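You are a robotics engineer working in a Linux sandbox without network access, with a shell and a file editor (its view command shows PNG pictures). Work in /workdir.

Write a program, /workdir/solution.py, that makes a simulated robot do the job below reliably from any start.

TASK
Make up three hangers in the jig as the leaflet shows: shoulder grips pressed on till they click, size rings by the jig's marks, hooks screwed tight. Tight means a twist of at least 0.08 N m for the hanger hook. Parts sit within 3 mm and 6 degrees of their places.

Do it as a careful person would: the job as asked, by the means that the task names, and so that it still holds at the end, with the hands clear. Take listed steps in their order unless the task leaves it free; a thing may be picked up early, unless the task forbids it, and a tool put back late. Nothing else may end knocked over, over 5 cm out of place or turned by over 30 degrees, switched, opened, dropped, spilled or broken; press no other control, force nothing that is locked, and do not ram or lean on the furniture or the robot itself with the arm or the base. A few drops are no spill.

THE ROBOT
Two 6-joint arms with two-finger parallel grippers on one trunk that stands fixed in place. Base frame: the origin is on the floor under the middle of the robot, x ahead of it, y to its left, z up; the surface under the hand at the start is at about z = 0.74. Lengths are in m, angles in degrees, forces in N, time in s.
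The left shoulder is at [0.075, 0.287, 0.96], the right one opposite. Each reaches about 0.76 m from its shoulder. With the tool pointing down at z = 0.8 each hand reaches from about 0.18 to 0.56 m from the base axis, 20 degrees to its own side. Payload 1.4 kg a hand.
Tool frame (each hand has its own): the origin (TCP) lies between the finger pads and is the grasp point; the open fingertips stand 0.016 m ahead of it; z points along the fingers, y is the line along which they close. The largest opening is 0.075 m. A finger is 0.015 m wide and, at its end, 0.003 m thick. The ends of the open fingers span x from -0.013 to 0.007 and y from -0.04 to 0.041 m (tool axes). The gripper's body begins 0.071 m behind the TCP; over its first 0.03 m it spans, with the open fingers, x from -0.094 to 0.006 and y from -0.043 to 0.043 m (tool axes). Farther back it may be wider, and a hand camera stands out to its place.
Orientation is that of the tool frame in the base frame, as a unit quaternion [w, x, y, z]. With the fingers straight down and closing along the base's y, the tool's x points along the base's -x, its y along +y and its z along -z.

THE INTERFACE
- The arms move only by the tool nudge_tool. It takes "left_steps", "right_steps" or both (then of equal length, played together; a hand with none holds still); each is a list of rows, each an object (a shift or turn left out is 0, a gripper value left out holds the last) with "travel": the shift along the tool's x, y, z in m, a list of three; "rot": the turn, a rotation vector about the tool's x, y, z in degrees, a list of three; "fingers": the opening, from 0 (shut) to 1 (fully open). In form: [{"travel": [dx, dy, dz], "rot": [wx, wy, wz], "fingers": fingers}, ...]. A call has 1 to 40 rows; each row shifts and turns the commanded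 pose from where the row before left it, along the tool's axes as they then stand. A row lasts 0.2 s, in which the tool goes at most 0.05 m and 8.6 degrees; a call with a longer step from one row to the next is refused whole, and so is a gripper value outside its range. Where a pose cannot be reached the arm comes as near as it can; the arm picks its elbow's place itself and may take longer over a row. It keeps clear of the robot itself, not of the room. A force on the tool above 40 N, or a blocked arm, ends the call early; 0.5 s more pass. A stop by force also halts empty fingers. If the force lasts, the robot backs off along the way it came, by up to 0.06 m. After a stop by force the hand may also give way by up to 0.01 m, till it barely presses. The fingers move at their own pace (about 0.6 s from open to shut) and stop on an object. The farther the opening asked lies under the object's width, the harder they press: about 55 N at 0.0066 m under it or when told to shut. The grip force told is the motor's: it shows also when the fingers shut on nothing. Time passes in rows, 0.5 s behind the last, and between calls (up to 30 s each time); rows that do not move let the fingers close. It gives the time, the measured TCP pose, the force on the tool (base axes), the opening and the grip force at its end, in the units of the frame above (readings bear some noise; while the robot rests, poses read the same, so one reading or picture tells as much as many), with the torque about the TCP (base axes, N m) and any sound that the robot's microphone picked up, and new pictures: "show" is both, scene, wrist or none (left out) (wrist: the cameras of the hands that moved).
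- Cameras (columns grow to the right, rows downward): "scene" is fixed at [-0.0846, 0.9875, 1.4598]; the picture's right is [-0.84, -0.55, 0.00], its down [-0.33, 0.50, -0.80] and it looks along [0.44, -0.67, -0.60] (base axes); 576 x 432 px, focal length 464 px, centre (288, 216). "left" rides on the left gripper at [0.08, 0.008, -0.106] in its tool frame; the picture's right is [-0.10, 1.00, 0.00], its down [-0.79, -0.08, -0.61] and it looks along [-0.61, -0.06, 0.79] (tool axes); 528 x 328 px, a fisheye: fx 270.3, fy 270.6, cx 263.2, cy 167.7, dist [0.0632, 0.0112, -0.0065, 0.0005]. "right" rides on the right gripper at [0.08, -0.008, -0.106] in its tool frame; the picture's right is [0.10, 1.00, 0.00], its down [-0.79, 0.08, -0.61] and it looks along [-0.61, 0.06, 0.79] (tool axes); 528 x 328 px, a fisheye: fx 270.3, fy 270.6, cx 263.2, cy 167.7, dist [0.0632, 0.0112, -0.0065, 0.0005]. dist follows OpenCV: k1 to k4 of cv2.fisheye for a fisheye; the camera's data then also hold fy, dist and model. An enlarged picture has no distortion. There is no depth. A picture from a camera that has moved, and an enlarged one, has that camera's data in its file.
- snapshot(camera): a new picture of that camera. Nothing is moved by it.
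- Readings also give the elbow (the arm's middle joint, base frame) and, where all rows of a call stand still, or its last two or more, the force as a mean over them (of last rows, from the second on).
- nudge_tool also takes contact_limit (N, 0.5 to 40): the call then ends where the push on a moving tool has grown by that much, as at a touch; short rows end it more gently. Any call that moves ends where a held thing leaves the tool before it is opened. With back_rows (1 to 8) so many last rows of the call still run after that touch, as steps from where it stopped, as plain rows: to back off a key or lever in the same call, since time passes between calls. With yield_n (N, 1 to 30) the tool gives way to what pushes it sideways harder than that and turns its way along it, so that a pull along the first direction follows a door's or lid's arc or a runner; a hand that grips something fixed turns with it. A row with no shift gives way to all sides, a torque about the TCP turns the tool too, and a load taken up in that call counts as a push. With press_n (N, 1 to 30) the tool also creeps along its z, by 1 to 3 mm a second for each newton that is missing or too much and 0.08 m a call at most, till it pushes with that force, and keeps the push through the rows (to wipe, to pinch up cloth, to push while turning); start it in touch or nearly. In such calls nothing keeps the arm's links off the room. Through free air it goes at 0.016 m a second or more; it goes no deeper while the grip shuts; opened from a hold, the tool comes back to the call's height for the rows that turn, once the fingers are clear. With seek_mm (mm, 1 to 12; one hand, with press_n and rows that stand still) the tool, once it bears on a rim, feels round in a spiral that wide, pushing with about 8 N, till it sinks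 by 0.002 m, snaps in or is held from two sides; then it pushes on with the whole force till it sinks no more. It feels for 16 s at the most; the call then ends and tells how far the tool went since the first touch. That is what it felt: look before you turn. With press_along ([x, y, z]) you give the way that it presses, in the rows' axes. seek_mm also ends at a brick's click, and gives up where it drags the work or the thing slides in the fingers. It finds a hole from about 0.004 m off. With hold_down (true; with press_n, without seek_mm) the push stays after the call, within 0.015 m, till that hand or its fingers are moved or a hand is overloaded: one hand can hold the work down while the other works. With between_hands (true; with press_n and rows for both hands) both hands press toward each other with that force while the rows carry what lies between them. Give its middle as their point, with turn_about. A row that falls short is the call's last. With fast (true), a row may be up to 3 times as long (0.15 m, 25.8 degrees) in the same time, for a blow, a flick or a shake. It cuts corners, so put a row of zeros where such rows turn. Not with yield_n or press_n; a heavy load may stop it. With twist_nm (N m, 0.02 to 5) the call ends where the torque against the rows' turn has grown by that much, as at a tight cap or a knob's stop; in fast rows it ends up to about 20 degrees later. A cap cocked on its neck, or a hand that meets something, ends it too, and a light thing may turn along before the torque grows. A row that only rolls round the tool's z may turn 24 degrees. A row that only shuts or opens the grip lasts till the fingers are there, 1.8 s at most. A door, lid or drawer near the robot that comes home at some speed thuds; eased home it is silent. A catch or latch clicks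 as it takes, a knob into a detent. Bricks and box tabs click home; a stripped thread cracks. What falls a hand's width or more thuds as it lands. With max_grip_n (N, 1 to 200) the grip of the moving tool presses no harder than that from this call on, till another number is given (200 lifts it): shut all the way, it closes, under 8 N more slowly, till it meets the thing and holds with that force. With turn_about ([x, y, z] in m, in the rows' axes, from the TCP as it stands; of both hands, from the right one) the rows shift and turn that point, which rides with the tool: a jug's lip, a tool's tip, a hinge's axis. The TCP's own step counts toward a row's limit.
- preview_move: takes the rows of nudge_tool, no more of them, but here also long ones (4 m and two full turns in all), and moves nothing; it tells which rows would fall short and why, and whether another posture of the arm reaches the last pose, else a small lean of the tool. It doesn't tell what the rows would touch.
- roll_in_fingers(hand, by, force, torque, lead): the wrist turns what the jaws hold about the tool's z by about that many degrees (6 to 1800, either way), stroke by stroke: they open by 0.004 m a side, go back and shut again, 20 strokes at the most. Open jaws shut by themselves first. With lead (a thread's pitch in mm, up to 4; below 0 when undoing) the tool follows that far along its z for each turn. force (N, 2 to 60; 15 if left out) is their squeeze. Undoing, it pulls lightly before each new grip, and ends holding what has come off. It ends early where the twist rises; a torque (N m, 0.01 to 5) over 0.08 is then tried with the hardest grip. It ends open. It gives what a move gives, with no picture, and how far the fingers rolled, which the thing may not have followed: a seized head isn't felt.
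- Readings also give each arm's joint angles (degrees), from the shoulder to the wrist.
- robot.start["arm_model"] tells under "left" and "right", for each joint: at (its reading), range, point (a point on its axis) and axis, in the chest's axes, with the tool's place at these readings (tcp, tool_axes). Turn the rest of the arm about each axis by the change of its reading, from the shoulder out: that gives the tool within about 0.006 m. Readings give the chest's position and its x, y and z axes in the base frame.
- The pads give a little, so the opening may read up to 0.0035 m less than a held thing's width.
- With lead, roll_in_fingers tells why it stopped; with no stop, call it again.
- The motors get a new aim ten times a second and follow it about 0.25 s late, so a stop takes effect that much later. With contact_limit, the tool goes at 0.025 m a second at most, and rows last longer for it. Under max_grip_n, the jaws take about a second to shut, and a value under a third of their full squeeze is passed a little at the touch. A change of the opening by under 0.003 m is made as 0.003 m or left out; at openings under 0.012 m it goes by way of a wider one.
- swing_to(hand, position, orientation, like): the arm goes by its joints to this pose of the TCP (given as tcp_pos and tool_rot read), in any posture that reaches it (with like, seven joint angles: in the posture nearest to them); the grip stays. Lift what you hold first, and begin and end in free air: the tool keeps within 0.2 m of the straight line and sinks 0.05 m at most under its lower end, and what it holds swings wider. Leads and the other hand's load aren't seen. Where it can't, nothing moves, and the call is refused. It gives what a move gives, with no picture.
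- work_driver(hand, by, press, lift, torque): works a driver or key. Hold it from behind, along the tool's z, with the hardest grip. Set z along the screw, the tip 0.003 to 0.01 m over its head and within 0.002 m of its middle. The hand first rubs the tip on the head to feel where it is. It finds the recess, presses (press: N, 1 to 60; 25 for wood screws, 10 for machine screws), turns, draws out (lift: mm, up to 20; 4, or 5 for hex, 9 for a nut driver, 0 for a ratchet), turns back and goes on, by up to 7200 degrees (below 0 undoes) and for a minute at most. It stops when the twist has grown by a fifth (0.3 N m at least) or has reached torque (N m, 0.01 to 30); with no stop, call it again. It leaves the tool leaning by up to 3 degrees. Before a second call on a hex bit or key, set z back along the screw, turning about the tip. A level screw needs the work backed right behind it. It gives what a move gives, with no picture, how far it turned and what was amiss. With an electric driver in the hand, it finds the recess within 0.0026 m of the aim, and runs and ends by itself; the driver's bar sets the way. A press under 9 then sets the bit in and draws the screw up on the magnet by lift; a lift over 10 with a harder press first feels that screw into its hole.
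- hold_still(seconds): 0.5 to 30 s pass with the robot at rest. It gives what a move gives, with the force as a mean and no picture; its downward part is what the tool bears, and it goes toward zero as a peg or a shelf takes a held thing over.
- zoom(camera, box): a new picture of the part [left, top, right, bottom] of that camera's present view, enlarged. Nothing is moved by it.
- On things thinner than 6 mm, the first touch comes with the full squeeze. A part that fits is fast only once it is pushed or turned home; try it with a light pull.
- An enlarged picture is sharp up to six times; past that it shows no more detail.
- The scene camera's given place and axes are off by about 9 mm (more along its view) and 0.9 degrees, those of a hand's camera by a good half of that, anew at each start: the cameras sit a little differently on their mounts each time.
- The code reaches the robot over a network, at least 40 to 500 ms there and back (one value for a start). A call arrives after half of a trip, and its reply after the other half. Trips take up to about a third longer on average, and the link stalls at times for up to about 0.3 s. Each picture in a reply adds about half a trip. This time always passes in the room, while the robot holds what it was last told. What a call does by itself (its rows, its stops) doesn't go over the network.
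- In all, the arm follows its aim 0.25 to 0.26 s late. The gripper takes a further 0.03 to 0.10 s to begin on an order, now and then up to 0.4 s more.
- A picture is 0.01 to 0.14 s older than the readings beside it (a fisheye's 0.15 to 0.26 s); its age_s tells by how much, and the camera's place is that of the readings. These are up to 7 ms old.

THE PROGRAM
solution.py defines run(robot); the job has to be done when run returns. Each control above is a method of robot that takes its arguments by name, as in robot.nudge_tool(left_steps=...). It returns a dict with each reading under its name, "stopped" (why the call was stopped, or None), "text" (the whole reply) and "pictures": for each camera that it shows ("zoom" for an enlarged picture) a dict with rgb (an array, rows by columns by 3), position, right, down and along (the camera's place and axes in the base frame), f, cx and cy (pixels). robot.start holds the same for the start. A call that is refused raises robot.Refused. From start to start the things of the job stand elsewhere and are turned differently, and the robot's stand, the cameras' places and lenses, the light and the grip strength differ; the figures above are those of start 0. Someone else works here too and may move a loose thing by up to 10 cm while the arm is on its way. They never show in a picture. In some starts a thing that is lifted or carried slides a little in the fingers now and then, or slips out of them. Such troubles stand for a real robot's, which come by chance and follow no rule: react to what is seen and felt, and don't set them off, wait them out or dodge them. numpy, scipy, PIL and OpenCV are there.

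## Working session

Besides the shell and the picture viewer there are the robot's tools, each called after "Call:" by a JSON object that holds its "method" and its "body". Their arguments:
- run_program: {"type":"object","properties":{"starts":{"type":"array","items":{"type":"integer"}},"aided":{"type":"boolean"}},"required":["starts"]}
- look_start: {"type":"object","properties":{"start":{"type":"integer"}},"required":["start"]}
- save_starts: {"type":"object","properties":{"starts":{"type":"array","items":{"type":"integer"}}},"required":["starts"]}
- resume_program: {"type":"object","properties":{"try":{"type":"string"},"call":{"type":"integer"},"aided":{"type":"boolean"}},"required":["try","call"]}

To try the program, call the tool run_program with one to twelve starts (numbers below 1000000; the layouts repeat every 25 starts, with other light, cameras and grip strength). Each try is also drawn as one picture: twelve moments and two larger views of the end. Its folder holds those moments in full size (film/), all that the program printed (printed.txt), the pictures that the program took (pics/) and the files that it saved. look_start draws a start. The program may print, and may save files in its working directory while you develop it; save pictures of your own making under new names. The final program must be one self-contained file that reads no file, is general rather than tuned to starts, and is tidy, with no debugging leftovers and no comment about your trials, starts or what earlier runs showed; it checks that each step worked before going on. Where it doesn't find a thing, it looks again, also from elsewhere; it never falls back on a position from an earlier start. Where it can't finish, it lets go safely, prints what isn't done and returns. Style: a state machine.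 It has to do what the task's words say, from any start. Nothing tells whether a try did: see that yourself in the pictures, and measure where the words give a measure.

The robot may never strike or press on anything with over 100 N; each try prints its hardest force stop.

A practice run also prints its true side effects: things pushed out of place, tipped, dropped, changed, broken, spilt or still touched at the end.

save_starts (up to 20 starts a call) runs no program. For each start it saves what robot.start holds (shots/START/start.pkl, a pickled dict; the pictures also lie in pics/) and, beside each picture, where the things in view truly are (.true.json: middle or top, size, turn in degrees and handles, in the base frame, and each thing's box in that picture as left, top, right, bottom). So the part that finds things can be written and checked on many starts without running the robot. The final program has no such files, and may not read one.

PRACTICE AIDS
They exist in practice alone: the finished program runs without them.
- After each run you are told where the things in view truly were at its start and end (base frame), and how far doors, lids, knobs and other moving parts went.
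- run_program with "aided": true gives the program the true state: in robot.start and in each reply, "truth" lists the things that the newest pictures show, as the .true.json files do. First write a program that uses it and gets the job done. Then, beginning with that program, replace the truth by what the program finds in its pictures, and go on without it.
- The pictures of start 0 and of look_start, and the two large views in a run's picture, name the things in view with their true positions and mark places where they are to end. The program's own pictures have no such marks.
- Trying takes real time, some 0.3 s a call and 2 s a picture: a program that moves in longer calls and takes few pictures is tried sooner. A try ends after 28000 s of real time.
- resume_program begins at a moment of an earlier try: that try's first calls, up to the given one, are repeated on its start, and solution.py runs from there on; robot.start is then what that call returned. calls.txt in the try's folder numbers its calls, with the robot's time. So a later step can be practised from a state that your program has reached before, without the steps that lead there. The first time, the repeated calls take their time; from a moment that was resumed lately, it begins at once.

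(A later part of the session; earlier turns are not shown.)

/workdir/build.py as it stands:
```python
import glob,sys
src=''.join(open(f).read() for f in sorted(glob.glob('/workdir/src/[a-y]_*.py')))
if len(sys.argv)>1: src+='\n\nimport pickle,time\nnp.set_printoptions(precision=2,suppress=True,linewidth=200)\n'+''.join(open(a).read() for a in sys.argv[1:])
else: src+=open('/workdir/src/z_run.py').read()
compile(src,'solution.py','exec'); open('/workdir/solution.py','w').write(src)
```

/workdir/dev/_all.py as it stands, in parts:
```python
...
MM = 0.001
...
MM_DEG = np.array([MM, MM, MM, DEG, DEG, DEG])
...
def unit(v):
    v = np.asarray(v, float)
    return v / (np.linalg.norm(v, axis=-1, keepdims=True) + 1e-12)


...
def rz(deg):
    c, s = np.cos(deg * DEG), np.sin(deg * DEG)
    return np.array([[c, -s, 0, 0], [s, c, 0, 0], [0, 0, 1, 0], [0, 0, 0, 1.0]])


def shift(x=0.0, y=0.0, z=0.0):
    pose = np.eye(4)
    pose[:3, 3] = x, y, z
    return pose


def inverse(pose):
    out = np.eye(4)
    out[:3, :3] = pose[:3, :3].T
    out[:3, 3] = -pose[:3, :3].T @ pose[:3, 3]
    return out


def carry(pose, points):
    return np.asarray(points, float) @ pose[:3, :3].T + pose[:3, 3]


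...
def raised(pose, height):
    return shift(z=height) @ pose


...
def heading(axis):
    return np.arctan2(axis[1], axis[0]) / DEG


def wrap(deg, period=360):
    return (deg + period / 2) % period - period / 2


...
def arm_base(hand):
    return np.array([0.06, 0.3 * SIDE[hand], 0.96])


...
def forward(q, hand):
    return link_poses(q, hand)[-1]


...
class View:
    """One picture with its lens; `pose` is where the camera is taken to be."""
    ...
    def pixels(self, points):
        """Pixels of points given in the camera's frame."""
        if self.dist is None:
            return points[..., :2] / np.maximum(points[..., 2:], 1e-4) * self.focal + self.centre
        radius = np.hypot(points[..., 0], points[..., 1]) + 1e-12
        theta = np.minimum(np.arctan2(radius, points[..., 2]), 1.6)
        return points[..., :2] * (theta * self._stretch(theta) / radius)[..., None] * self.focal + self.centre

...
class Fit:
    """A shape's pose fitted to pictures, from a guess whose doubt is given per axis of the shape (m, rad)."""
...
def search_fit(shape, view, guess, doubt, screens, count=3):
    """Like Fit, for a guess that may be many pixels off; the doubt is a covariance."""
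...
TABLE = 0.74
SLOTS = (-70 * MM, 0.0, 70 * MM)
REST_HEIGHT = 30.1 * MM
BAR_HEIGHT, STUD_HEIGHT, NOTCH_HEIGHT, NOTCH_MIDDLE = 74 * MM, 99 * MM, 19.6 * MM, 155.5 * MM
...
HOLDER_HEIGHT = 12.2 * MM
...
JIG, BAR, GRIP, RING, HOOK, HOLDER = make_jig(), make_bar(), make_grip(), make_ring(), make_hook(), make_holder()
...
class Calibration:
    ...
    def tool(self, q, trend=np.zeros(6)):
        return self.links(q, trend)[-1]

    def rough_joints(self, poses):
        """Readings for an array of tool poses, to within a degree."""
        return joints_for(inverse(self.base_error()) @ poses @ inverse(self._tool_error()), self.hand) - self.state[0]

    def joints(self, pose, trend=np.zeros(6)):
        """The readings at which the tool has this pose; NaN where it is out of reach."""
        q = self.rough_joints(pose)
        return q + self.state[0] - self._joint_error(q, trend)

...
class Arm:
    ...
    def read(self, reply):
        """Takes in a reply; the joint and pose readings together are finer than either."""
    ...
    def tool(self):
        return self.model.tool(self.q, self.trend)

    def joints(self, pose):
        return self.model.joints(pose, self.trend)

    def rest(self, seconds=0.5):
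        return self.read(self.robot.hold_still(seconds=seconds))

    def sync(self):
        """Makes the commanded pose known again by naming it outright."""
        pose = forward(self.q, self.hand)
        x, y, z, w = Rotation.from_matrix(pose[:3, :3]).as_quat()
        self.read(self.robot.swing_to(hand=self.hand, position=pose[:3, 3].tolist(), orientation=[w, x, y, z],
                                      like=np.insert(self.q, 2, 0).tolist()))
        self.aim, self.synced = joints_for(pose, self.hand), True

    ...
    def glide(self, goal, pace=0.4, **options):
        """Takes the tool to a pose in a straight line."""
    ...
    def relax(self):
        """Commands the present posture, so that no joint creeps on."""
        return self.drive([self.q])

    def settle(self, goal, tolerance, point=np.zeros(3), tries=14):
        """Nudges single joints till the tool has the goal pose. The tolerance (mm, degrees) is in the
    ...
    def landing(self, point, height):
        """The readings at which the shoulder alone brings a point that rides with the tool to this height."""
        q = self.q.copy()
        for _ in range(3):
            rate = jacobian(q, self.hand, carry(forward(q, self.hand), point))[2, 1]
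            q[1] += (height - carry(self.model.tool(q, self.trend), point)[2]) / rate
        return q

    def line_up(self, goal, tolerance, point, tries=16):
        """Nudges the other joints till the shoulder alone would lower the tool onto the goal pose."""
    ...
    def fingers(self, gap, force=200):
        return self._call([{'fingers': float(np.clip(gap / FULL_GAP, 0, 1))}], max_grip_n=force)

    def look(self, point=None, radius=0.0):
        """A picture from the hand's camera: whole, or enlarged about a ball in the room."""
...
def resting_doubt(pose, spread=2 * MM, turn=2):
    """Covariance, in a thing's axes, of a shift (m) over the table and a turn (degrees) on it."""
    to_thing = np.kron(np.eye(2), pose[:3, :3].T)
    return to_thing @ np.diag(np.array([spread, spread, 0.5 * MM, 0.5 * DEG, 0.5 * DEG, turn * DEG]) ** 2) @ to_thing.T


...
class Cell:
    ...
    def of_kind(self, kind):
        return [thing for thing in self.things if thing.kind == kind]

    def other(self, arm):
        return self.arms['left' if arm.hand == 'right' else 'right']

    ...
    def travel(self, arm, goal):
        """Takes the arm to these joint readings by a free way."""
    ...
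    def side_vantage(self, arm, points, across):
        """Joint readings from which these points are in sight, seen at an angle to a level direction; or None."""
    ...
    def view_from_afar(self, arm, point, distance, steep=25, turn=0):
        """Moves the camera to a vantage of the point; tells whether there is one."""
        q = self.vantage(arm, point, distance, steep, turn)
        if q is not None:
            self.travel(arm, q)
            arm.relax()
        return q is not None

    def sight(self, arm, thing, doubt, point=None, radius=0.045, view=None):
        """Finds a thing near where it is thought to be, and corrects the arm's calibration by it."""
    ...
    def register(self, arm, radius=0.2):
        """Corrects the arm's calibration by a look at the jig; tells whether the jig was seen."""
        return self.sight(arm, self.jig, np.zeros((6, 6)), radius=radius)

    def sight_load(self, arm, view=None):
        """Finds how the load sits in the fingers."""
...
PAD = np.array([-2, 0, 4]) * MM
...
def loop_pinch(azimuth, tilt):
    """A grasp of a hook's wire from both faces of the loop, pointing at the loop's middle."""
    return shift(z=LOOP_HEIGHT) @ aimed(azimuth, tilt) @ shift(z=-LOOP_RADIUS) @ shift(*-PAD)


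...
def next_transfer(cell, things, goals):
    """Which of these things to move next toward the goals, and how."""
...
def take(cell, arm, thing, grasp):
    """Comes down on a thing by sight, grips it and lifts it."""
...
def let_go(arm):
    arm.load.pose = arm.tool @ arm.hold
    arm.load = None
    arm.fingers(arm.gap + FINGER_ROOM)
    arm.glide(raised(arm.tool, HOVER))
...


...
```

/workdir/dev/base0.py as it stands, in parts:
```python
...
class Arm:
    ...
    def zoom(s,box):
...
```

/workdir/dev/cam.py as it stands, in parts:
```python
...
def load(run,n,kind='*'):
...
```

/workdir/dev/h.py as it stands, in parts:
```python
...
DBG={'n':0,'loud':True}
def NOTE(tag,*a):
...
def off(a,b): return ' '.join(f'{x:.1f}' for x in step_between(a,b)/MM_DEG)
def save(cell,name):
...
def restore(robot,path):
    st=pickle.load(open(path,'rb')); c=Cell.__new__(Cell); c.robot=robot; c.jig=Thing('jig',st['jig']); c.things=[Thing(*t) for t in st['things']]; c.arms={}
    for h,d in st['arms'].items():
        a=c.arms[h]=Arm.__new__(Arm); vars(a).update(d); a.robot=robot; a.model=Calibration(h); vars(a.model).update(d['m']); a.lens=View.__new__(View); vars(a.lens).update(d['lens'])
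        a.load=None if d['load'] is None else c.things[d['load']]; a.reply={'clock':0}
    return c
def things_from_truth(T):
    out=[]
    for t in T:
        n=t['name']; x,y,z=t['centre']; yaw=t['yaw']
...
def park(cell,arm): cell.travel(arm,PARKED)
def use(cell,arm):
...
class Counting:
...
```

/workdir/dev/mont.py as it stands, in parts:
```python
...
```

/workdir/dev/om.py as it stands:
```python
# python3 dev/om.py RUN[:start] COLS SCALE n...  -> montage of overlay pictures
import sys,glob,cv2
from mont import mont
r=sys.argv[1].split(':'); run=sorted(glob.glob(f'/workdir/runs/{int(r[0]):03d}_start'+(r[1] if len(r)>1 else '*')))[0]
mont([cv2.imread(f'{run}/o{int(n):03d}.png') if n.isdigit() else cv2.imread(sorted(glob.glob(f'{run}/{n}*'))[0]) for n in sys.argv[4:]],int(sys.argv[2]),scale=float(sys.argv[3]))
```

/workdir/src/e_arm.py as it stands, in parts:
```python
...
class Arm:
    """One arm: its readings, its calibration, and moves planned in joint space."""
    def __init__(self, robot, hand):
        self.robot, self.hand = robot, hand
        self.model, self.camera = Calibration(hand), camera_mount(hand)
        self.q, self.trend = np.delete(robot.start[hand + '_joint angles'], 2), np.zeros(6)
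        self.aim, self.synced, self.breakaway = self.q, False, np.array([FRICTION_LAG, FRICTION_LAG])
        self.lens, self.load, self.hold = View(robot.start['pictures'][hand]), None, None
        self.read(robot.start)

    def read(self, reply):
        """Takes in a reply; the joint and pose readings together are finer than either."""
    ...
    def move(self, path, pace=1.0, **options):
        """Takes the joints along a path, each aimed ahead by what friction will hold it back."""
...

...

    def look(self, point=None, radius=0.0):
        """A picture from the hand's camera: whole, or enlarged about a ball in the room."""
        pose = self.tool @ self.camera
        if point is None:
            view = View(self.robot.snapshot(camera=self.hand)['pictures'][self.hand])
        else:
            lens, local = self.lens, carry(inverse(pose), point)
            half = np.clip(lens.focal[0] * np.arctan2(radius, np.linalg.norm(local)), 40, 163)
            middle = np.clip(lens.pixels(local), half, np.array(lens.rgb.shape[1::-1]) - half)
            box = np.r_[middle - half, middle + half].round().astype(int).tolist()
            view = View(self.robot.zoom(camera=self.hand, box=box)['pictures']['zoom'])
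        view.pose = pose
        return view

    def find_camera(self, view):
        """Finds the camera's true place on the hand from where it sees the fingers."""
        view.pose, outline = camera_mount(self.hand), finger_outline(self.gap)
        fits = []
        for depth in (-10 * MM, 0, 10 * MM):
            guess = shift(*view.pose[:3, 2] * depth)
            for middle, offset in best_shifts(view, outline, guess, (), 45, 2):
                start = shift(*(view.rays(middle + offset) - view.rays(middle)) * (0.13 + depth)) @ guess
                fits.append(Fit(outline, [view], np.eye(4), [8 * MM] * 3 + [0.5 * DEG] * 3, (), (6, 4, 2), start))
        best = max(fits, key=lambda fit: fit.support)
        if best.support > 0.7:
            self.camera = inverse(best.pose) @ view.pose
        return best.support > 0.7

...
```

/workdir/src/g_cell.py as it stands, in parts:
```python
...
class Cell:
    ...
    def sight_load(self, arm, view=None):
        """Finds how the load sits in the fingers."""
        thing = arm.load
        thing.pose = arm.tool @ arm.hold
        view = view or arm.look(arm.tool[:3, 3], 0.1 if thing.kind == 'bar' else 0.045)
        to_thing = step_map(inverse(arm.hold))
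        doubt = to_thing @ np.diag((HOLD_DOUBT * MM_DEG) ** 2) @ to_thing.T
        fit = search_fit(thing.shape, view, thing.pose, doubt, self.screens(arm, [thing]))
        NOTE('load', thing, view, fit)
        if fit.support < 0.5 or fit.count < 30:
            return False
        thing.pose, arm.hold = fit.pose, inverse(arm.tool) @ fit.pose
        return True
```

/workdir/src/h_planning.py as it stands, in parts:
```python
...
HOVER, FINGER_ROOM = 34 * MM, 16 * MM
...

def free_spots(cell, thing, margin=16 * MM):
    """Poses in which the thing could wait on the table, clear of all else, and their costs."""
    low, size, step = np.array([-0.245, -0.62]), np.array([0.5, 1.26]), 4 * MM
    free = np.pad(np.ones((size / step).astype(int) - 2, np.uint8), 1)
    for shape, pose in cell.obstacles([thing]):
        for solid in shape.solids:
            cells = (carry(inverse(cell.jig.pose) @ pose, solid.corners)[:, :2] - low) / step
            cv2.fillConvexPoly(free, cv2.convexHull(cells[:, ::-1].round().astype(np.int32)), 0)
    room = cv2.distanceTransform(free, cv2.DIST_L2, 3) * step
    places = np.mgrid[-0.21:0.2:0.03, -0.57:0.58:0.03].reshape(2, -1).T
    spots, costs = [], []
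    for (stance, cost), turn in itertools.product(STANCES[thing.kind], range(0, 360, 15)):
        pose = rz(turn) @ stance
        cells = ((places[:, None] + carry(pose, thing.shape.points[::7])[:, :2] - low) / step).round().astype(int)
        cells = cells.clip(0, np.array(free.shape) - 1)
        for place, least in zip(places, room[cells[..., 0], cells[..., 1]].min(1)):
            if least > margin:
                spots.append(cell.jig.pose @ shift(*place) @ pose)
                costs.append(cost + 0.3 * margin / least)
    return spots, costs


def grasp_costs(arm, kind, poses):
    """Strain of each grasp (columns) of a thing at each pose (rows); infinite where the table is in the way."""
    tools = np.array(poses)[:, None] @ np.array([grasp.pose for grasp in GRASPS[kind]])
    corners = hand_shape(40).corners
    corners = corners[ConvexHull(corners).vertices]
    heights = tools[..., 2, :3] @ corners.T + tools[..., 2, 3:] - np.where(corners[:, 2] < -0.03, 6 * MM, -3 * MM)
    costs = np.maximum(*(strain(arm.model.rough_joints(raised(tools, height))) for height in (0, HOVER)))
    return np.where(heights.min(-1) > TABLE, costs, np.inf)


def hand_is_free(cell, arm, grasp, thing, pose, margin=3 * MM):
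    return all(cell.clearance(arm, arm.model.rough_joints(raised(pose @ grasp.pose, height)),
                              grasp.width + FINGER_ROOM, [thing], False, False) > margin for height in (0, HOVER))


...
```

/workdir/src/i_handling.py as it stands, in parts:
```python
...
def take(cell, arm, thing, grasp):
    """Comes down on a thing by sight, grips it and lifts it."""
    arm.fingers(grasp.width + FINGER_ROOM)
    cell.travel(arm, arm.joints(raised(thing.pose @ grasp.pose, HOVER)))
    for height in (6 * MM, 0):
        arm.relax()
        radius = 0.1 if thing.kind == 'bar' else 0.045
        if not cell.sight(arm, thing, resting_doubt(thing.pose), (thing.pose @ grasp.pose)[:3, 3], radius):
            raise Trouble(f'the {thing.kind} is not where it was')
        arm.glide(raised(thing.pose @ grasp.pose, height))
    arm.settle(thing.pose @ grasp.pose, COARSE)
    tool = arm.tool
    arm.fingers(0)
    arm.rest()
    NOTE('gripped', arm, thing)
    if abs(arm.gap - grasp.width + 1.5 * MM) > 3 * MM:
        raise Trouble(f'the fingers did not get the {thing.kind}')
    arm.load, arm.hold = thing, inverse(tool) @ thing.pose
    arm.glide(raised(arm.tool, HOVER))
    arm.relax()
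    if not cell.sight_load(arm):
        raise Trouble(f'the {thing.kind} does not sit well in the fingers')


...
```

```bash
cd /workdir && cat > dev/x7.py <<'E'
def two_views(cell,arm,bar,point,radius=.06):
    views,screens=[],[]; load=arm.load; load.pose=arm.tool@arm.hold
    for eye in (arm,cell.other(arm)):
        view=eye.look(point,radius)
        d=np.diag((np.array([1.5,1.5,1.5,.3,.4,.3])*MM_DEG)**2)
        fit=search_fit(bar.shape,view,bar.pose,d,cell.screens(eye,[bar])+[(load.shape,load.pose)]); NOTE('sight',bar,view,fit)
        view.pose=bar.pose@inverse(fit.pose)@view.pose; views.append(view)
    d=np.diag((np.array([2,2,2,3,3,3])*MM_DEG)**2); scr=cell.screens(arm,[load])
    best=None
    for v in views:
        s=search_fit(load.shape,v,load.pose,d,scr)
        f=Fit(load.shape,views,load.pose,d,scr,start=s.pose)
        if best is None or f.support>best.support: best=f
    for v in views: NOTE('sight',load,v,best)
    print('  sd',np.sqrt(best.covariance.diagonal())/MM_DEG)
    arm.hold=inverse(arm.tool)@best.pose; load.pose=best.pose
def run(robot):
    c=restore(Counting(robot,684),'/workdir/runs/016_start0/end.pkl'); L,R=c.arms.values()
    for t in c.things:
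        if t.kind=='hook': t.pose[2,3]=TABLE+HOLDER_HEIGHT
    bars=sorted(c.of_kind('bar'),key=lambda b:b.pose[0,3])
    for b,s in zip(bars,SLOTS): b.pose=c.jig.pose@shift(s,0,REST_HEIGHT)
    bars[0].pose=shift(0,.005,.005)@bars[0].pose
    for r in c.of_kind('ring'):
        if r.colour=='green': r.pose=raised(bars[1].pose,BAR_HEIGHT)
        if r.colour=='red': c.things.remove(r)
    for a in (L,R):
        a.sync(); a.model.covariance+=np.diag((np.r_[np.zeros(24),[2,2,3,.1,.1,.1],np.zeros(12)])**2)
    for a in (L,R):
        use(c,a)
        for d,steep,turn in((.3,55,25),(.25,30,-15)):
            if c.view_from_afar(a,c.jig.middle,d,steep,turn): c.register(a)
    c.sight(R,bars[1],resting_doubt(bars[1].pose,MM,.2),radius=.15)
    hook=min(c.of_kind('hook'),key=lambda h:h.pose[0,3]); c.view_from_afar(R,hook.middle,.2,60); c.sight(R,hook,resting_doubt(hook.pose,3*MM,4),radius=.07)
    th,t=next_transfer(c,[hook],[bars[1].pose@shift(z=STUD_HEIGHT)@rz(a) for a in range(0,360,15)])
    arm=t.arm; print(arm.hand,t.grasp.width,(t.goal@t.grasp.pose)[:3,:3])
    take(c,arm,hook,t.grasp); goal=t.goal
    c.travel(arm,arm.joints(raised(goal@inverse(arm.hold),22*MM))); arm.relax()
    c.register(arm); c.sight_load(arm)
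    arm.glide(raised(goal@inverse(arm.hold),8*MM)); arm.relax(); c.register(arm)
    tip=goal[:3,3]; eye=(arm.tool@arm.camera)[:3,3]; helper=c.other(arm)
    q=c.side_vantage(helper,np.array([tip+[0,0,.002],tip+[0,0,.01]]),tip-eye); c.travel(helper,q); helper.relax(); c.register(helper)
    for k in range(3):
        two_views(c,arm,bars[1],tip+[0,0,.012]); P=arm.hold[:3,3]
        q=arm.landing(P,tip[2]); miss=carry(arm.model.tool(q,arm.trend),P)-tip; print('miss',miss/MM,off(goal,hook.pose))
        if abs(miss).max()<.25*MM and k: break
        arm.line_up(goal@inverse(arm.hold),np.array([.15,.15,1,.7,.7,10.]),P)
    save(c,'hook')
E
python3 build.py dev/h.py dev/x7.py
```

```text
(no output)
```

Call:
{"method": "resume_program", "body": {"try": "016_start0", "call": 684, "aided": true}}

```text
start 0: the program crashed; ended at 1061 s after 23 calls; force stops 0; side effects: hanger hook2 is still touched; picture: runs/017_start0/film.png
truly, at the start (base frame, m): hanger bar middle [0.416, 0.489, 0.746], turned -177.0 degrees; red size ring middle [0.272, -0.26, 0.747], turned -74.0 degrees; hanger bar middle [0.413, 0.645, 0.746], turned 174.0 degrees; green size ring middle [0.3, -0.168, 0.747], turned 92.0 degrees; hanger bar middle [0.411, -0.052, 0.746], turned 3.0 degrees; yellow size ring middle [0.319, -0.21, 0.747], turned -114.0 degrees; hanger hook middle [0.57, -0.222, 0.794], turned -92.0 degrees; shoulder grip middle [0.246, 0.37, 0.748], turned -170.0 degrees; shoulder grip middle [0.263, 0.311, 0.748], turned 101.0 degrees; hanger hook middle [0.5, -0.22, 0.794], turned -92.0 degrees; shoulder grip middle [0.285, 0.253, 0.748], turned -109.0 degrees; shoulder grip middle [0.246, 0.145, 0.748], turned -146.0 degrees; hanger hook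 middle [0.43, -0.218, 0.794], turned -92.0 degrees; shoulder grip middle [0.312, 0.183, 0.748], turned 148.0 degrees; shoulder grip middle [0.256, 0.071, 0.748], turned -119.0 degrees; hook holder middle [0.5, -0.22, 0.751], turned -92.0 degrees
truly, at the end (base frame, m): hanger bar middle [0.515, 0.219, 0.819], turned 90.0 degrees; hanger bar middle [0.445, 0.22, 0.819], turned 90.0 degrees; green size ring middle [0.445, 0.22, 0.851], turned 88.0 degrees; hanger bar middle [0.375, 0.225, 0.824], turned 90.0 degrees; yellow size ring middle [0.319, -0.21, 0.747], turned -114.0 degrees; hanger hook middle [0.57, -0.222, 0.794], turned -92.0 degrees; shoulder grip middle [0.246, 0.37, 0.748], turned -170.0 degrees; shoulder grip middle [0.263, 0.311, 0.748], turned 101.0 degrees; hanger hook middle [0.5, -0.22, 0.794], turned -92.0 degrees; shoulder grip middle [0.285, 0.253, 0.748], turned -109.0 degrees; shoulder grip middle [0.445, 0.064, 0.789], turned 90.0 degrees; hanger hook middle [0.429, -0.213, 0.794], turned -92.0 degrees; shoulder grip middle [0.515, 0.375, 0.789], turned -90.0 degrees; shoulder grip middle [0.256, 0.071, 0.748], turned -119.0 degrees; hook holder middle [0.5, -0.22, 0.751], turned -92.0 degrees; scrap tray middle [0.42, -0.62, 0.755], turned -90.0 degrees
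1 sight jig 0.85/700 -1.1 0.4 -1.5 0.0 0.0 0.0
2 sight jig 0.86/693 0.8 0.8 0.4 0.1 -0.0 0.0
3 sight jig 0.85/700 1.6 -1.1 -1.8 -0.0 0.0 -0.1
4 sight jig 0.85/700 -1.6 1.4 1.0 0.1 -0.0 0.1
5 sight bar 0.91/312 1.3 -0.2 -0.2 -0.2 -0.4 -0.1
6 sight hook 0.92/264 0.6 -1.2 0.3 -0.1 -0.1 0.7
right 0.0475 [[-0.8   0.38  0.47]
 [ 0.59  0.66  0.46]
 [-0.14  0.64 -0.75]]
7 sight hook 0.47/255 -0.9 7.9 0.0 0.8 0.0 -0.5
Traceback (most recent call last):
  File "solution.py", line 1504, in run
    take(c,arm,hook,t.grasp); goal=t.goal
    ~~~~^^^^^^^^^^^^^^^^^^^^
  File "solution.py", line 1347, in take
    raise Trouble(f'the {thing.kind} is not where it was')
<run_path>.Trouble: the hook is not where it was
```

```bash
cd /workdir && rm -f m.png && python3 dev/om.py 17 2 1 6 7
```

```text
(no output)
```

View /workdir/m.png

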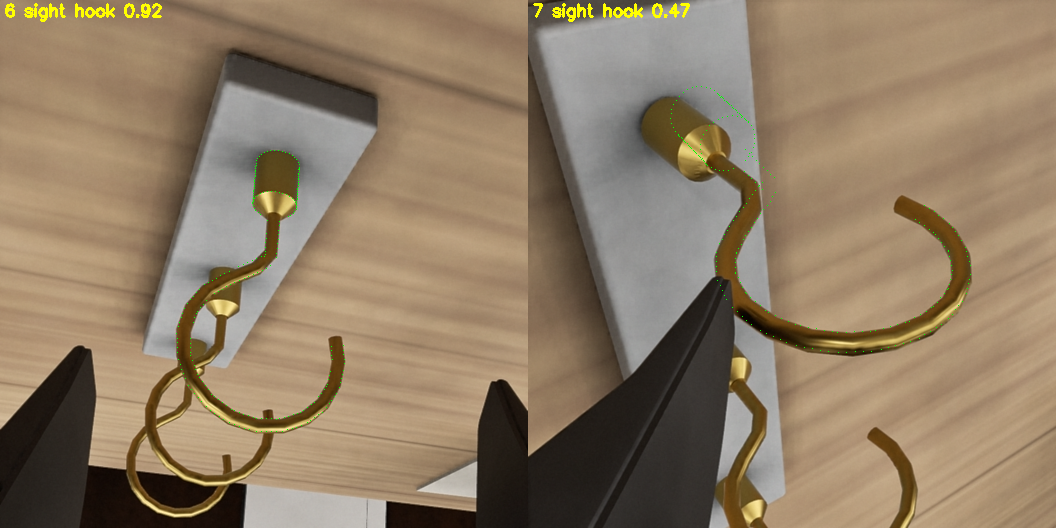

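```bash
cd /workdir && python3 - <<'E'
p='src/h_planning.py'; s=open(p).read()
s=s.replace('''def free_spots(''','''def backed(tools, distance):
    """Tool poses drawn back as steeply upward as the pads allow."""
    closing, out = tools[..., :3, 1], np.array(tools)
    out[..., :3, 3] += unit([0, 0, 1] - closing[..., 2:] * closing) * distance
    return out


def free_spots(''')
s=s.replace("rough_joints(raised(tools, height))) for height in (0, HOVER)","rough_joints(backed(tools, height))) for height in (0, HOVER)")
s=s.replace("rough_joints(raised(pose @ grasp.pose, height))","rough_joints(backed(pose @ grasp.pose, height))")
open(p,'w').write(s)
p='src/i_handling.py'; s=open(p).read()
s=s.replace("raised(thing.pose @ grasp.pose,","backed(thing.pose @ grasp.pose,")
s=s.replace("""FINGER_ROOM)
    arm.glide(raised(arm.tool, HOVER))""","""FINGER_ROOM)
    arm.glide(backed(arm.tool, HOVER))""")
s=s.replace("radius = 0.1 if thing.kind == 'bar' else 0.045\n        if not cell.sight(arm, thing, resting_doubt(thing.pose), (thing.pose @ grasp.pose)[:3, 3], radius):","radius = {'bar': 0.1, 'hook': 0.065}.get(thing.kind, 0.045)\n        point = thing.middle if thing.kind == 'hook' else (thing.pose @ grasp.pose)[:3, 3]\n        if not cell.sight(arm, thing, resting_doubt(thing.pose), point, radius):")
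open(p,'w').write(s)
p='src/g_cell.py'; s=open(p).read()
s=s.replace("view = view or arm.look(arm.tool[:3, 3], 0.1 if thing.kind == 'bar' else 0.045)","view = view or (arm.look(thing.middle, 0.065) if thing.kind == 'hook' else\n                        arm.look(arm.tool[:3, 3], 0.1 if thing.kind == 'bar' else 0.045))")
open(p,'w').write(s)
E
python3 build.py dev/h.py dev/x7.py
```

```text
(no output)
```

Call:
{"method": "resume_program", "body": {"try": "016_start0", "call": 684, "aided": true}}

```text
start 0: the program ran to its end; ended at 1178 s after 97 calls; force stops 0; side effects: hanger hook2 is still touched; picture: runs/018_start0/film.png
truly, at the start (base frame, m): hanger bar middle [0.416, 0.489, 0.746], turned -177.0 degrees; red size ring middle [0.272, -0.26, 0.747], turned -74.0 degrees; hanger bar middle [0.413, 0.645, 0.746], turned 174.0 degrees; green size ring middle [0.3, -0.168, 0.747], turned 92.0 degrees; hanger bar middle [0.411, -0.052, 0.746], turned 3.0 degrees; yellow size ring middle [0.319, -0.21, 0.747], turned -114.0 degrees; hanger hook middle [0.57, -0.222, 0.794], turned -92.0 degrees; shoulder grip middle [0.246, 0.37, 0.748], turned -170.0 degrees; shoulder grip middle [0.263, 0.311, 0.748], turned 101.0 degrees; hanger hook middle [0.5, -0.22, 0.794], turned -92.0 degrees; shoulder grip middle [0.285, 0.253, 0.748], turned -109.0 degrees; shoulder grip middle [0.246, 0.145, 0.748], turned -146.0 degrees; hanger hook middle [0.43, -0.218, 0.794], turned -92.0 degrees; shoulder grip middle [0.312, 0.183, 0.748], turned 148.0 degrees; shoulder grip middle [0.256, 0.071, 0.748], turned -119.0 degrees; hook holder middle [0.5, -0.22, 0.751], turned -92.0 degrees
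truly, at the end (base frame, m): hanger bar middle [0.515, 0.219, 0.819], turned 90.0 degrees; red size ring middle [0.579, 0.246, 0.75], turned -45.0 degrees; hanger bar middle [0.445, 0.221, 0.82], turned 90.0 degrees; green size ring middle [0.445, 0.22, 0.851], turned 89.0 degrees; hanger bar middle [0.375, 0.225, 0.824], turned 90.0 degrees; yellow size ring middle [0.319, -0.21, 0.747], turned -114.0 degrees; hanger hook middle [0.57, -0.222, 0.794], turned -92.0 degrees; shoulder grip middle [0.246, 0.37, 0.748], turned -170.0 degrees; shoulder grip middle [0.263, 0.311, 0.748], turned 101.0 degrees; hanger hook middle [0.5, -0.22, 0.794], turned -92.0 degrees; shoulder grip middle [0.285, 0.253, 0.748], turned -109.0 degrees; shoulder grip middle [0.446, 0.064, 0.789], turned 90.0 degrees; hanger hook middle [0.445, 0.221, 0.904], turned -115.0 degrees; shoulder grip middle [0.515, 0.375, 0.789], turned -90.0 degrees; shoulder grip middle [0.256, 0.071, 0.748], turned -119.0 degrees; hanger leaflet middle [0.728, 0.227, 0.873], turned -88.0 degrees
1 sight jig 0.85/700 -1.1 0.4 -1.5 0.1 -0.0 0.0
2 sight jig 0.87/696 0.9 0.9 0.2 0.1 0.0 0.1
3 sight jig 0.85/700 1.4 -1.3 -1.6 -0.0 0.0 -0.2
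4 sight jig 0.84/700 -1.7 2.9 2.2 0.2 -0.0 0.2
5 sight bar 0.87/315 3.9 2.9 3.1 0.3 -0.3 -0.1
6 sight hook 0.91/242 0.4 -1.9 -0.3 -0.1 -0.2 0.6
right 0.0475 [[-0.8   0.38  0.47]
 [ 0.59  0.66  0.46]
 [-0.13  0.65 -0.75]]
7 sight hook 0.84/253 -0.2 1.5 -0.3 0.1 -0.0 -0.2
8 sight hook 0.87/273 -0.3 0.1 0.5 0.1 0.0 -0.3
 gap 46.3 9 load hook 0.88/250 0.3 -0.6 -0.2 0.6 0.3 0.2
10 sight jig 0.87/700 -0.9 1.2 -0.2 0.1 0.1 0.2
11 load hook 0.87/251 -0.1 0.0 0.2 0.1 -0.3 0.2
12 sight jig 0.87/700 -0.7 -0.0 -0.8 -0.0 0.0 0.0
13 sight jig 0.84/700 -0.2 -1.3 1.2 -0.0 0.1 -0.1
14 sight bar 0.98/149 -2.4 -1.6 -3.5 -0.2 -0.1 0.2
15 sight bar 0.87/145 -3.4 -0.4 -2.2 -0.3 -0.0 0.1
16 sight hook 0.77/406 3.2 1.2 2.3 -0.2 0.5 -0.7
17 sight hook 0.77/406 3.2 1.2 2.3 -0.2 0.5 -0.7
  sd [0.05 0.06 0.06 0.12 0.08 0.3 ]
miss [ 1.56 -4.11  0.  ] -2.7 -3.4 0.8 0.4 1.8 -0.9
lined 16 [ 0.34 -0.7   0.    0.66 -0.21 -2.26]
18 sight bar 0.97/120 -3.3 -2.4 -3.1 -0.3 -0.0 0.3
19 sight bar 0.77/141 -2.8 -0.0 -0.7 -0.5 -0.0 -0.1
20 sight hook 0.77/426 0.6 0.9 -0.2 0.6 -0.3 1.0
21 sight hook 0.77/426 0.6 0.9 -0.2 0.6 -0.3 1.0
  sd [0.05 0.06 0.05 0.11 0.08 0.3 ]
miss [ 0.32  1.57 -0.  ] 0.5 0.6 -7.2 -0.0 0.6 3.2
lined 16 [-1.02 -1.51  0.    0.07  0.59 -4.22]
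22 sight bar 0.96/122 -3.8 -2.3 -4.0 -0.2 0.0 0.3
23 sight bar 0.82/133 -1.7 0.1 -1.5 -0.3 0.0 0.1
24 sight hook 0.79/422 -0.7 0.3 1.5 0.3 0.7 -0.4
25 sight hook 0.79/422 -0.7 0.3 1.5 0.3 0.7 -0.4
  sd [0.05 0.06 0.05 0.11 0.08 0.3 ]
miss [ 0.25  1.64 -0.  ] 0.5 0.6 -6.9 0.4 0.5 3.8
lined 16 [-0.39 -1.39  0.   -0.24 -0.01 -4.21]
saved hook call 781
```

```bash
cd /workdir && rm -f m.png && python3 dev/om.py 18 3 0.9 14 15 16 17 24 25
```

```text
(no output)
```

View /workdir/m.png

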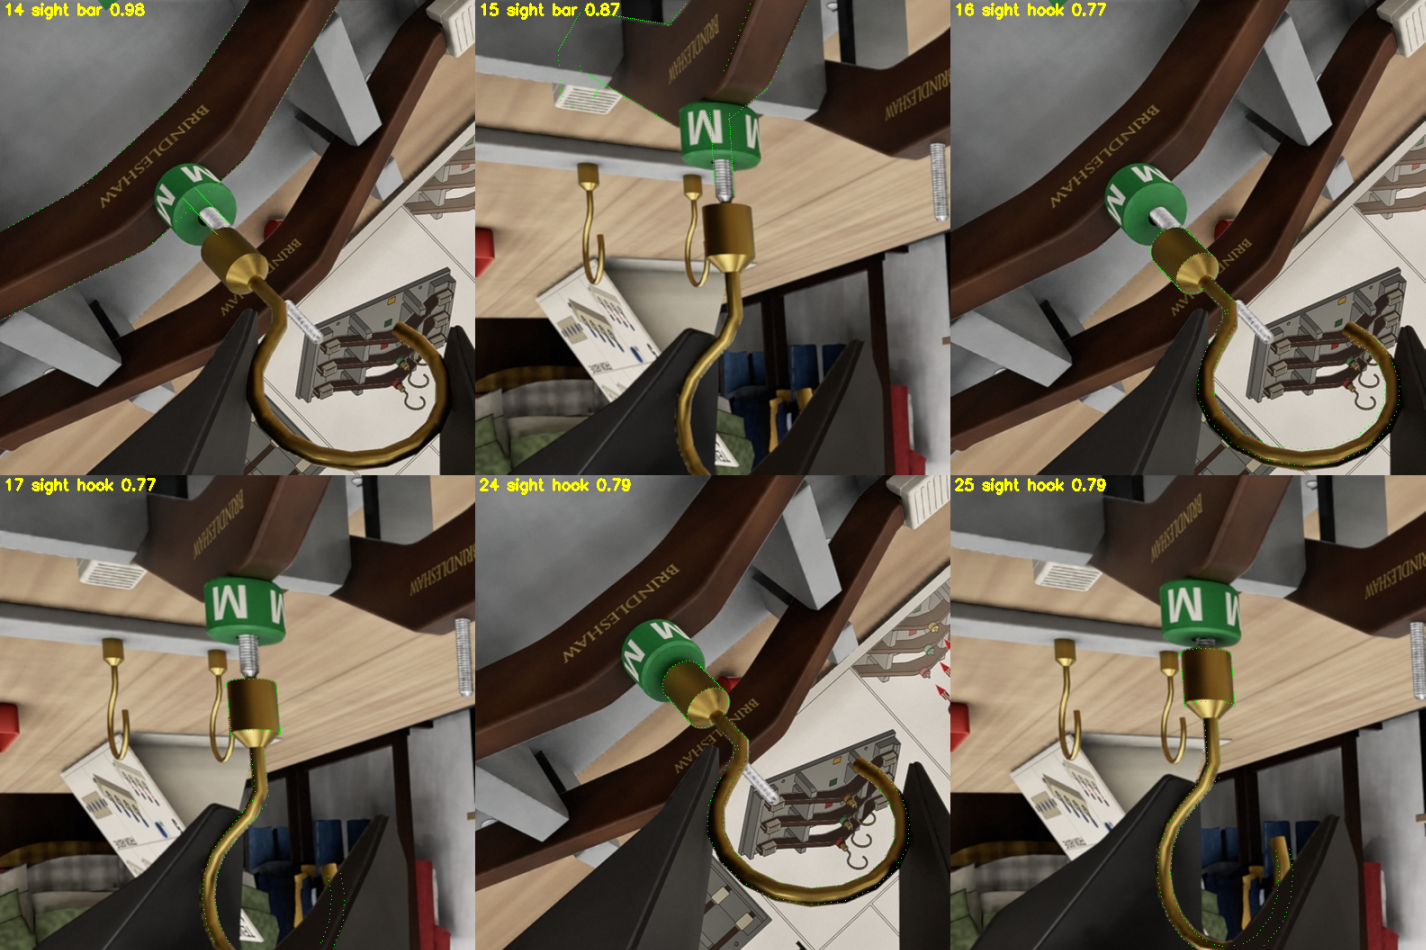

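```bash
cd /workdir
cat > dev/x8.py <<'E'
def hooksee(c,arm,hook,bar):
    view=arm.look(hook.middle,.07)
    d=np.diag((np.array([1.5,1.5,2,2,2,15])*MM_DEG)**2)
    fit=search_fit(HOOK,view,hook.pose,d,c.screens(arm,[hook])); DBG['loud']=False; NOTE('sight',hook,view,fit); hook.pose=fit.pose
    r=arm.robot.snapshot(camera=arm.hand); T=[t for t in r['truth'] if t['name']=='hanger hook' and t['centre'][2]>.85]
    print('   hook',f'{fit.support:.2f}',(carry(inverse(bar.pose),hook.pose[:3,3])/MM).round(1),round(heading(hook.pose[:3,0])),[(t['centre'],t['yaw']) for t in T])
def run(robot):
    c=restore(Counting(robot,781),'/workdir/runs/018_start0/hook.pkl'); L,R=c.arms.values()
    z=c.robot.zoom(camera='left',box=[100,100,200,200]); print([k for k in z],[k for k in z['pictures']['zoom']])
    bar=sorted(c.of_kind('bar'),key=lambda b:b.pose[0,3])[1]; bar.pose=c.jig.pose@shift(0,0,REST_HEIGHT)
    hook=R.load; R.relax(); let_go(R); hook.pose=shift(*carry(bar.pose,[0,0,STUD_HEIGHT-7*MM]))@rz(heading(hook.pose[:3,0])); park(c,R)
    L.fingers(.06)
    yaw=heading(hook.pose[:3,0]); rad=heading(hook.pose[:3,3]-arm_base('left'))
    def tool(a,dz=0): return shift(*hook.pose[:3,3])@shift(z=dz)@rz(a)@loop_pinch(0,0)
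    a0=rad+wrap(yaw-rad-0,180); print(yaw,rad,a0,L.joints(tool(a0)))
    c.travel(L,L.joints(tool(a0,.03))); L.relax(); L.rest(); c.register(L); hooksee(c,L,hook,bar)
    save(c,'above')
    for stroke in range(7):
        yaw=heading(hook.pose[:3,0]); a0=rad+wrap(yaw-rad-10,180)+10
        L.glide(tool(a0),.8); L.settle(tool(a0),np.array([1,1,1.5,2,2,2.]),PAD,5); L.fingers(0,20); L.rest()
        a1=max(a0-180,rad-100); print('stroke',round(a0-rad),round(a1-rad),'gap',L.gap,end=' | ')
        for a in np.linspace(a0,a1,5)[1:]:
            r=L.glide(tool(a,-MM),.8); print(f'{(L.aim-L.q)[5]:.1f} {L.gap/MM:.1f} {r["left_ft_torque"][2]:.2f} {L.force[2]:.0f} {r.get("heard") or ""}{r["stopped"] or ""}',end=' | ')
            if r['stopped']: L.relax(); break
        L.relax(); hook.pose=shift(*hook.pose[:3,3])@rz(yaw+wrap(heading(-L.tool[:3,0])-a0+90)-90); L.fingers(.06); print(); hooksee(c,L,hook,bar)
    save(c,'turned')
E
python3 build.py dev/h.py dev/x8.py
```

```text
(no output)
```

Call:
{"method": "resume_program", "body": {"try": "018_start0", "call": 781, "aided": true}}

```text
start 0: the program ran to its end; ended at 1467 s after 130 calls; force stops 0; side effects: none; picture: runs/019_start0/film.png
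truly, at the start (base frame, m): hanger bar middle [0.416, 0.489, 0.746], turned -177.0 degrees; red size ring middle [0.272, -0.26, 0.747], turned -74.0 degrees; hanger bar middle [0.413, 0.645, 0.746], turned 174.0 degrees; green size ring middle [0.3, -0.168, 0.747], turned 92.0 degrees; hanger bar middle [0.411, -0.052, 0.746], turned 3.0 degrees; yellow size ring middle [0.319, -0.21, 0.747], turned -114.0 degrees; hanger hook middle [0.57, -0.222, 0.794], turned -92.0 degrees; shoulder grip middle [0.246, 0.37, 0.748], turned -170.0 degrees; shoulder grip middle [0.263, 0.311, 0.748], turned 101.0 degrees; hanger hook middle [0.5, -0.22, 0.794], turned -92.0 degrees; shoulder grip middle [0.285, 0.253, 0.748], turned -109.0 degrees; shoulder grip middle [0.246, 0.145, 0.748], turned -146.0 degrees; hanger hook middle [0.43, -0.218, 0.794], turned -92.0 degrees; shoulder grip middle [0.312, 0.183, 0.748], turned 148.0 degrees; shoulder grip middle [0.256, 0.071, 0.748], turned -119.0 degrees; hook holder middle [0.5, -0.22, 0.751], turned -92.0 degrees
truly, at the end (base frame, m): hanger bar middle [0.515, 0.219, 0.819], turned 90.0 degrees; red size ring middle [0.579, 0.246, 0.75], turned -45.0 degrees; hanger bar middle [0.444, 0.22, 0.82], turned 90.0 degrees; green size ring middle [0.442, 0.219, 0.851], turned 89.0 degrees; hanger bar middle [0.375, 0.225, 0.824], turned 90.0 degrees; yellow size ring middle [0.319, -0.21, 0.747], turned -114.0 degrees; hanger hook middle [0.57, -0.222, 0.794], turned -92.0 degrees; shoulder grip middle [0.246, 0.37, 0.748], turned -170.0 degrees; shoulder grip middle [0.263, 0.311, 0.748], turned 101.0 degrees; hanger hook middle [0.5, -0.22, 0.794], turned -92.0 degrees; shoulder grip middle [0.285, 0.253, 0.748],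 turned -109.0 degrees; shoulder grip middle [0.445, 0.064, 0.789], turned 90.0 degrees; hanger hook middle [0.441, 0.22, 0.903], turned 142.0 degrees; shoulder grip middle [0.515, 0.375, 0.789], turned -90.0 degrees; shoulder grip middle [0.256, 0.071, 0.748], turned -119.0 degrees; hanger leaflet middle [0.728, 0.227, 0.873], turned -88.0 degrees
['stopped', 'text', '4.39 times; it has an f, cx and cy of its own', 'truth', 'pictures'] ['position', 'right', 'down', 'along', 'f', 'cx', 'cy', 'age_s', 'rgb']
64.14822752192326 -11.90288185603073 64.14822752192326 [ 5.37 27.61 77.3  72.23 87.65 67.9 ]
1 sight jig 0.87/691 -0.2 -0.1 0.5 0.0 0.0 -0.0
   hook 0.80 [ 0.1 -1.2 92.7] 65 [([0.445, 0.219, 0.903], -116.0)]
saved above call 794
stroke 77 -100 gap 0.0032 | -1.5 3.2 0.06 0  | -1.3 3.2 0.02 3  | -1.6 3.2 0.07 3  | -1.5 3.2 0.00 1  | 
   hook 0.86 [ 0.5  0.1 92.4] -111 [([0.445, 0.219, 0.903], 68.0)]
stroke 81 -99 gap 0.0003 | -87.8 0.3 0.00 -0  | -94.5 0.3 0.02 -1  | -121.4 0.3 0.03 -1  | -120.4 0.3 0.01 1  | 
   hook 0.48 [-5.  -0.5 92.8] -91 [([0.441, 0.22, 0.903], 142.0)]
stroke -79 -100 gap 0.0 | -21.7 0.0 0.01 1  | -22.2 0.0 0.09 1  | -22.4 0.0 0.00 0  | -22.6 0.0 -0.05 1  | 
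   hook 0.51 [-2.9 -1.6 91.7] -72 [([0.441, 0.22, 0.903], 142.0)]
stroke -60 -100 gap 0.0 | -21.4 0.0 -0.01 -0  | -21.6 0.0 0.05 2  | -22.0 0.0 0.04 2  | -22.3 0.0 0.00 1  | 
   hook 0.51 [-3.2 -1.7 90.8] -72 [([0.441, 0.22, 0.903], 142.0)]
stroke -60 -100 gap 0.0 | -21.4 0.0 0.02 2  | -21.5 0.0 0.05 1  | -21.8 0.0 0.01 3  | -22.2 0.0 0.04 2  | 
   hook 0.57 [-3.  -1.2 90.4] -76 [([0.441, 0.22, 0.903], 142.0)]
stroke -64 -100 gap 0.0 | -20.9 0.0 0.01 3  | -21.3 0.0 0.05 3  | -21.9 0.0 0.06 1  | -22.1 0.0 0.00 2  | 
   hook 0.56 [-3.  -1.7 90.6] -77 [([0.441, 0.22, 0.903], 142.0)]
stroke -65 -100 gap 0.0 | -21.4 0.0 0.01 2  | -21.8 0.0 0.05 2  | -22.1 0.0 0.04 1  | -22.5 0.0 0.00 2  | 
   hook 0.55 [-2.8 -1.7 90.5] -76 [([0.441, 0.22, 0.903], 142.0)]
saved turned call 911
```

```bash
cd /workdir && cat runs/019_start0/pics/$(ls runs/019_start0/pics | grep zoom.json | head -1); echo; python3 - <<'E'
import pickle
s=pickle.load(open('shots/0/start.pkl','rb'))
print({k:v for k,v in s['pictures']['left'].items() if k!='rgb'}); print(s['left_tcp_pos'],s['left_tool_rot'],s['left_joint angles'])
E
sed -n '790,800p' runs/019_start0/calls.txt | cut -c1-200
```

```text
{"position": [0.3666, 0.468, 0.929], "right": [0.7691, 0.6283, 0.1172], "down": [-0.1262, -0.0305, 0.9915], "along": [0.6266, -0.7774, 0.0559], "f": 1187.0, "cx": 809.8, "cy": 352.8, "age_s": 0.194}
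{'position': array([0.174 , 0.1039, 1.1151]), 'right': array([ 0.1106,  0.9937, -0.0139]), 'down': array([ 0.7874, -0.079 ,  0.6113]), 'along': array([ 0.6064, -0.0785, -0.7913]), 'f': 270.3, 'cx': 263.2, 'cy': 167.7, 'fy': 270.6, 'dist': array([ 0.0632,  0.0112, -0.0065,  0.0005]), 'model': 'fisheye', 'age_s': 0.187}
[0.2541, 0.0934, 1.0091] [-0.001, 0.006, 1.0, -0.007] [40.7, 9.4, 0.0, 87.8, 82.4, 89.3, 40.0]
790 1197.5 s nudge_tool
791 1198.7 s hold_still
792 1199.0 s zoom
793 1200.0 s zoom
794 1200.9 s snapshot
795 1202.5 s nudge_tool
796 1204.1 s nudge_tool
797 1208.5 s nudge_tool
798 1209.8 s hold_still
799 1212.7 s nudge_tool
800 1216.0 s nudge_tool
```

```bash
cd /workdir && python3 - <<'E'
p='src/e_arm.py'; s=open(p).read()
old=s[s.index("    def look(self"):s.index("    def find_camera")]
new='''    def _picture(self, point, radius):
        if point is None:
            return self.robot.snapshot(camera=self.hand)['pictures'][self.hand]
        local = carry(inverse(self.tool @ self.camera), point)
        half = np.clip(self.lens.focal[0] * np.arctan2(radius, np.linalg.norm(local)), 40, 163)
        middle = np.clip(self.lens.pixels(local), half, np.array(self.lens.rgb.shape[1::-1]) - half)
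        box = np.r_[middle - half, middle + half].round().astype(int).tolist()
        return self.robot.zoom(camera=self.hand, box=box)['pictures']['zoom']

    def look(self, point=None, radius=0.0):
        """A picture from the hand's camera at rest: whole, or enlarged about a ball in the room."""
        for _ in range(3):
            view = View(self._picture(point, radius))
            if np.linalg.norm(view.pose[:3, 3] - carry(forward(self.q, self.hand), self.told_camera)) < 0.5 * MM:
                break
            NOTE('crept', np.linalg.norm(view.pose[:3, 3] - carry(forward(self.q, self.hand), self.told_camera)) / MM)
            self.rest()
        view.pose = self.tool @ self.camera
        return view

'''
s=s.replace(old,new)
s=s.replace("""        self.read(robot.start)
""","""        self.read(robot.start)
        self.told_camera = carry(inverse(forward(self.q, hand)), self.lens.pose[:3, 3])
""")
open(p,'w').write(s)
p='dev/h.py'; s=open(p).read()
s=s.replace("a.reply={'clock':0}","""a.reply={'clock':0}
        if not hasattr(a,'told_camera'):
            s0=pickle.load(open('/workdir/shots/0/start.pkl','rb'))
            class R0: start=s0
            a.told_camera=Arm(R0,h).told_camera""")
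open(p,'w').write(s)
p='dev/x8.py'; s=open(p).read()
i=s.index('def run'); s=s[:i]+'''def run(robot):
    c=restore(Counting(robot,794),'/workdir/runs/019_start0/above.pkl'); L,R=c.arms.values()
    bar=sorted(c.of_kind('bar'),key=lambda b:b.pose[0,3])[1]; hook=max(c.of_kind('hook'),key=lambda h:h.pose[2,3])
    rad=heading(hook.pose[:3,3]-arm_base('left')); now=heading(-L.tool[:3,0])
    def tool(a,dz=0): return shift(*hook.pose[:3,3])@shift(z=dz)@rz(a)@loop_pinch(0,0)
    def arc(a,b,dz=0): return [L.joints(tool(x,dz)) for x in np.linspace(a,b,int(abs(a-b)/10)+2)]
    for stroke in range(14):
        yaw=heading(hook.pose[:3,0]); a0=rad+wrap(yaw-rad-10,180)+10
        L.move(arc(now,a0),1); L.settle(tool(a0),np.array([1,1,1.5,2,2,2.]),PAD,5); L.fingers(0,20); L.rest()
        a1=max(a0-180,rad-100); print('stroke',round(a0-rad),round(a1-rad),'gap',L.gap,end=' | ')
        A=np.linspace(a0,a1,5)
        for a,b in zip(A,A[1:]):
            r=L.move(arc(a,b,-MM)[1:],.8); print(f'{(L.aim-L.q)[5]:.1f} {L.gap/MM:.1f} {r["left_ft_torque"][2]:.2f} {L.force[2]:.0f} {r.get("heard") or ""}{r["stopped"] or ""}',end=' | ')
            if r['stopped'] or abs(L.aim-L.q)[5]>4 or L.gap>5*MM: break
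        tight=r['stopped'] or abs(L.aim-L.q)[5]>4 or L.gap>5*MM
        L.relax(); now=rad+wrap(heading(-L.tool[:3,0])-rad); hook.pose=shift(*hook.pose[:3,3])@rz(yaw+now-a0); L.fingers(.06); print(); hooksee(c,L,hook,bar)
        save(c,f'turned{stroke}')
        if tight: break
'''
open(p,'w').write(s)
E
python3 build.py dev/h.py dev/x8.py
```

```text
(no output)
```

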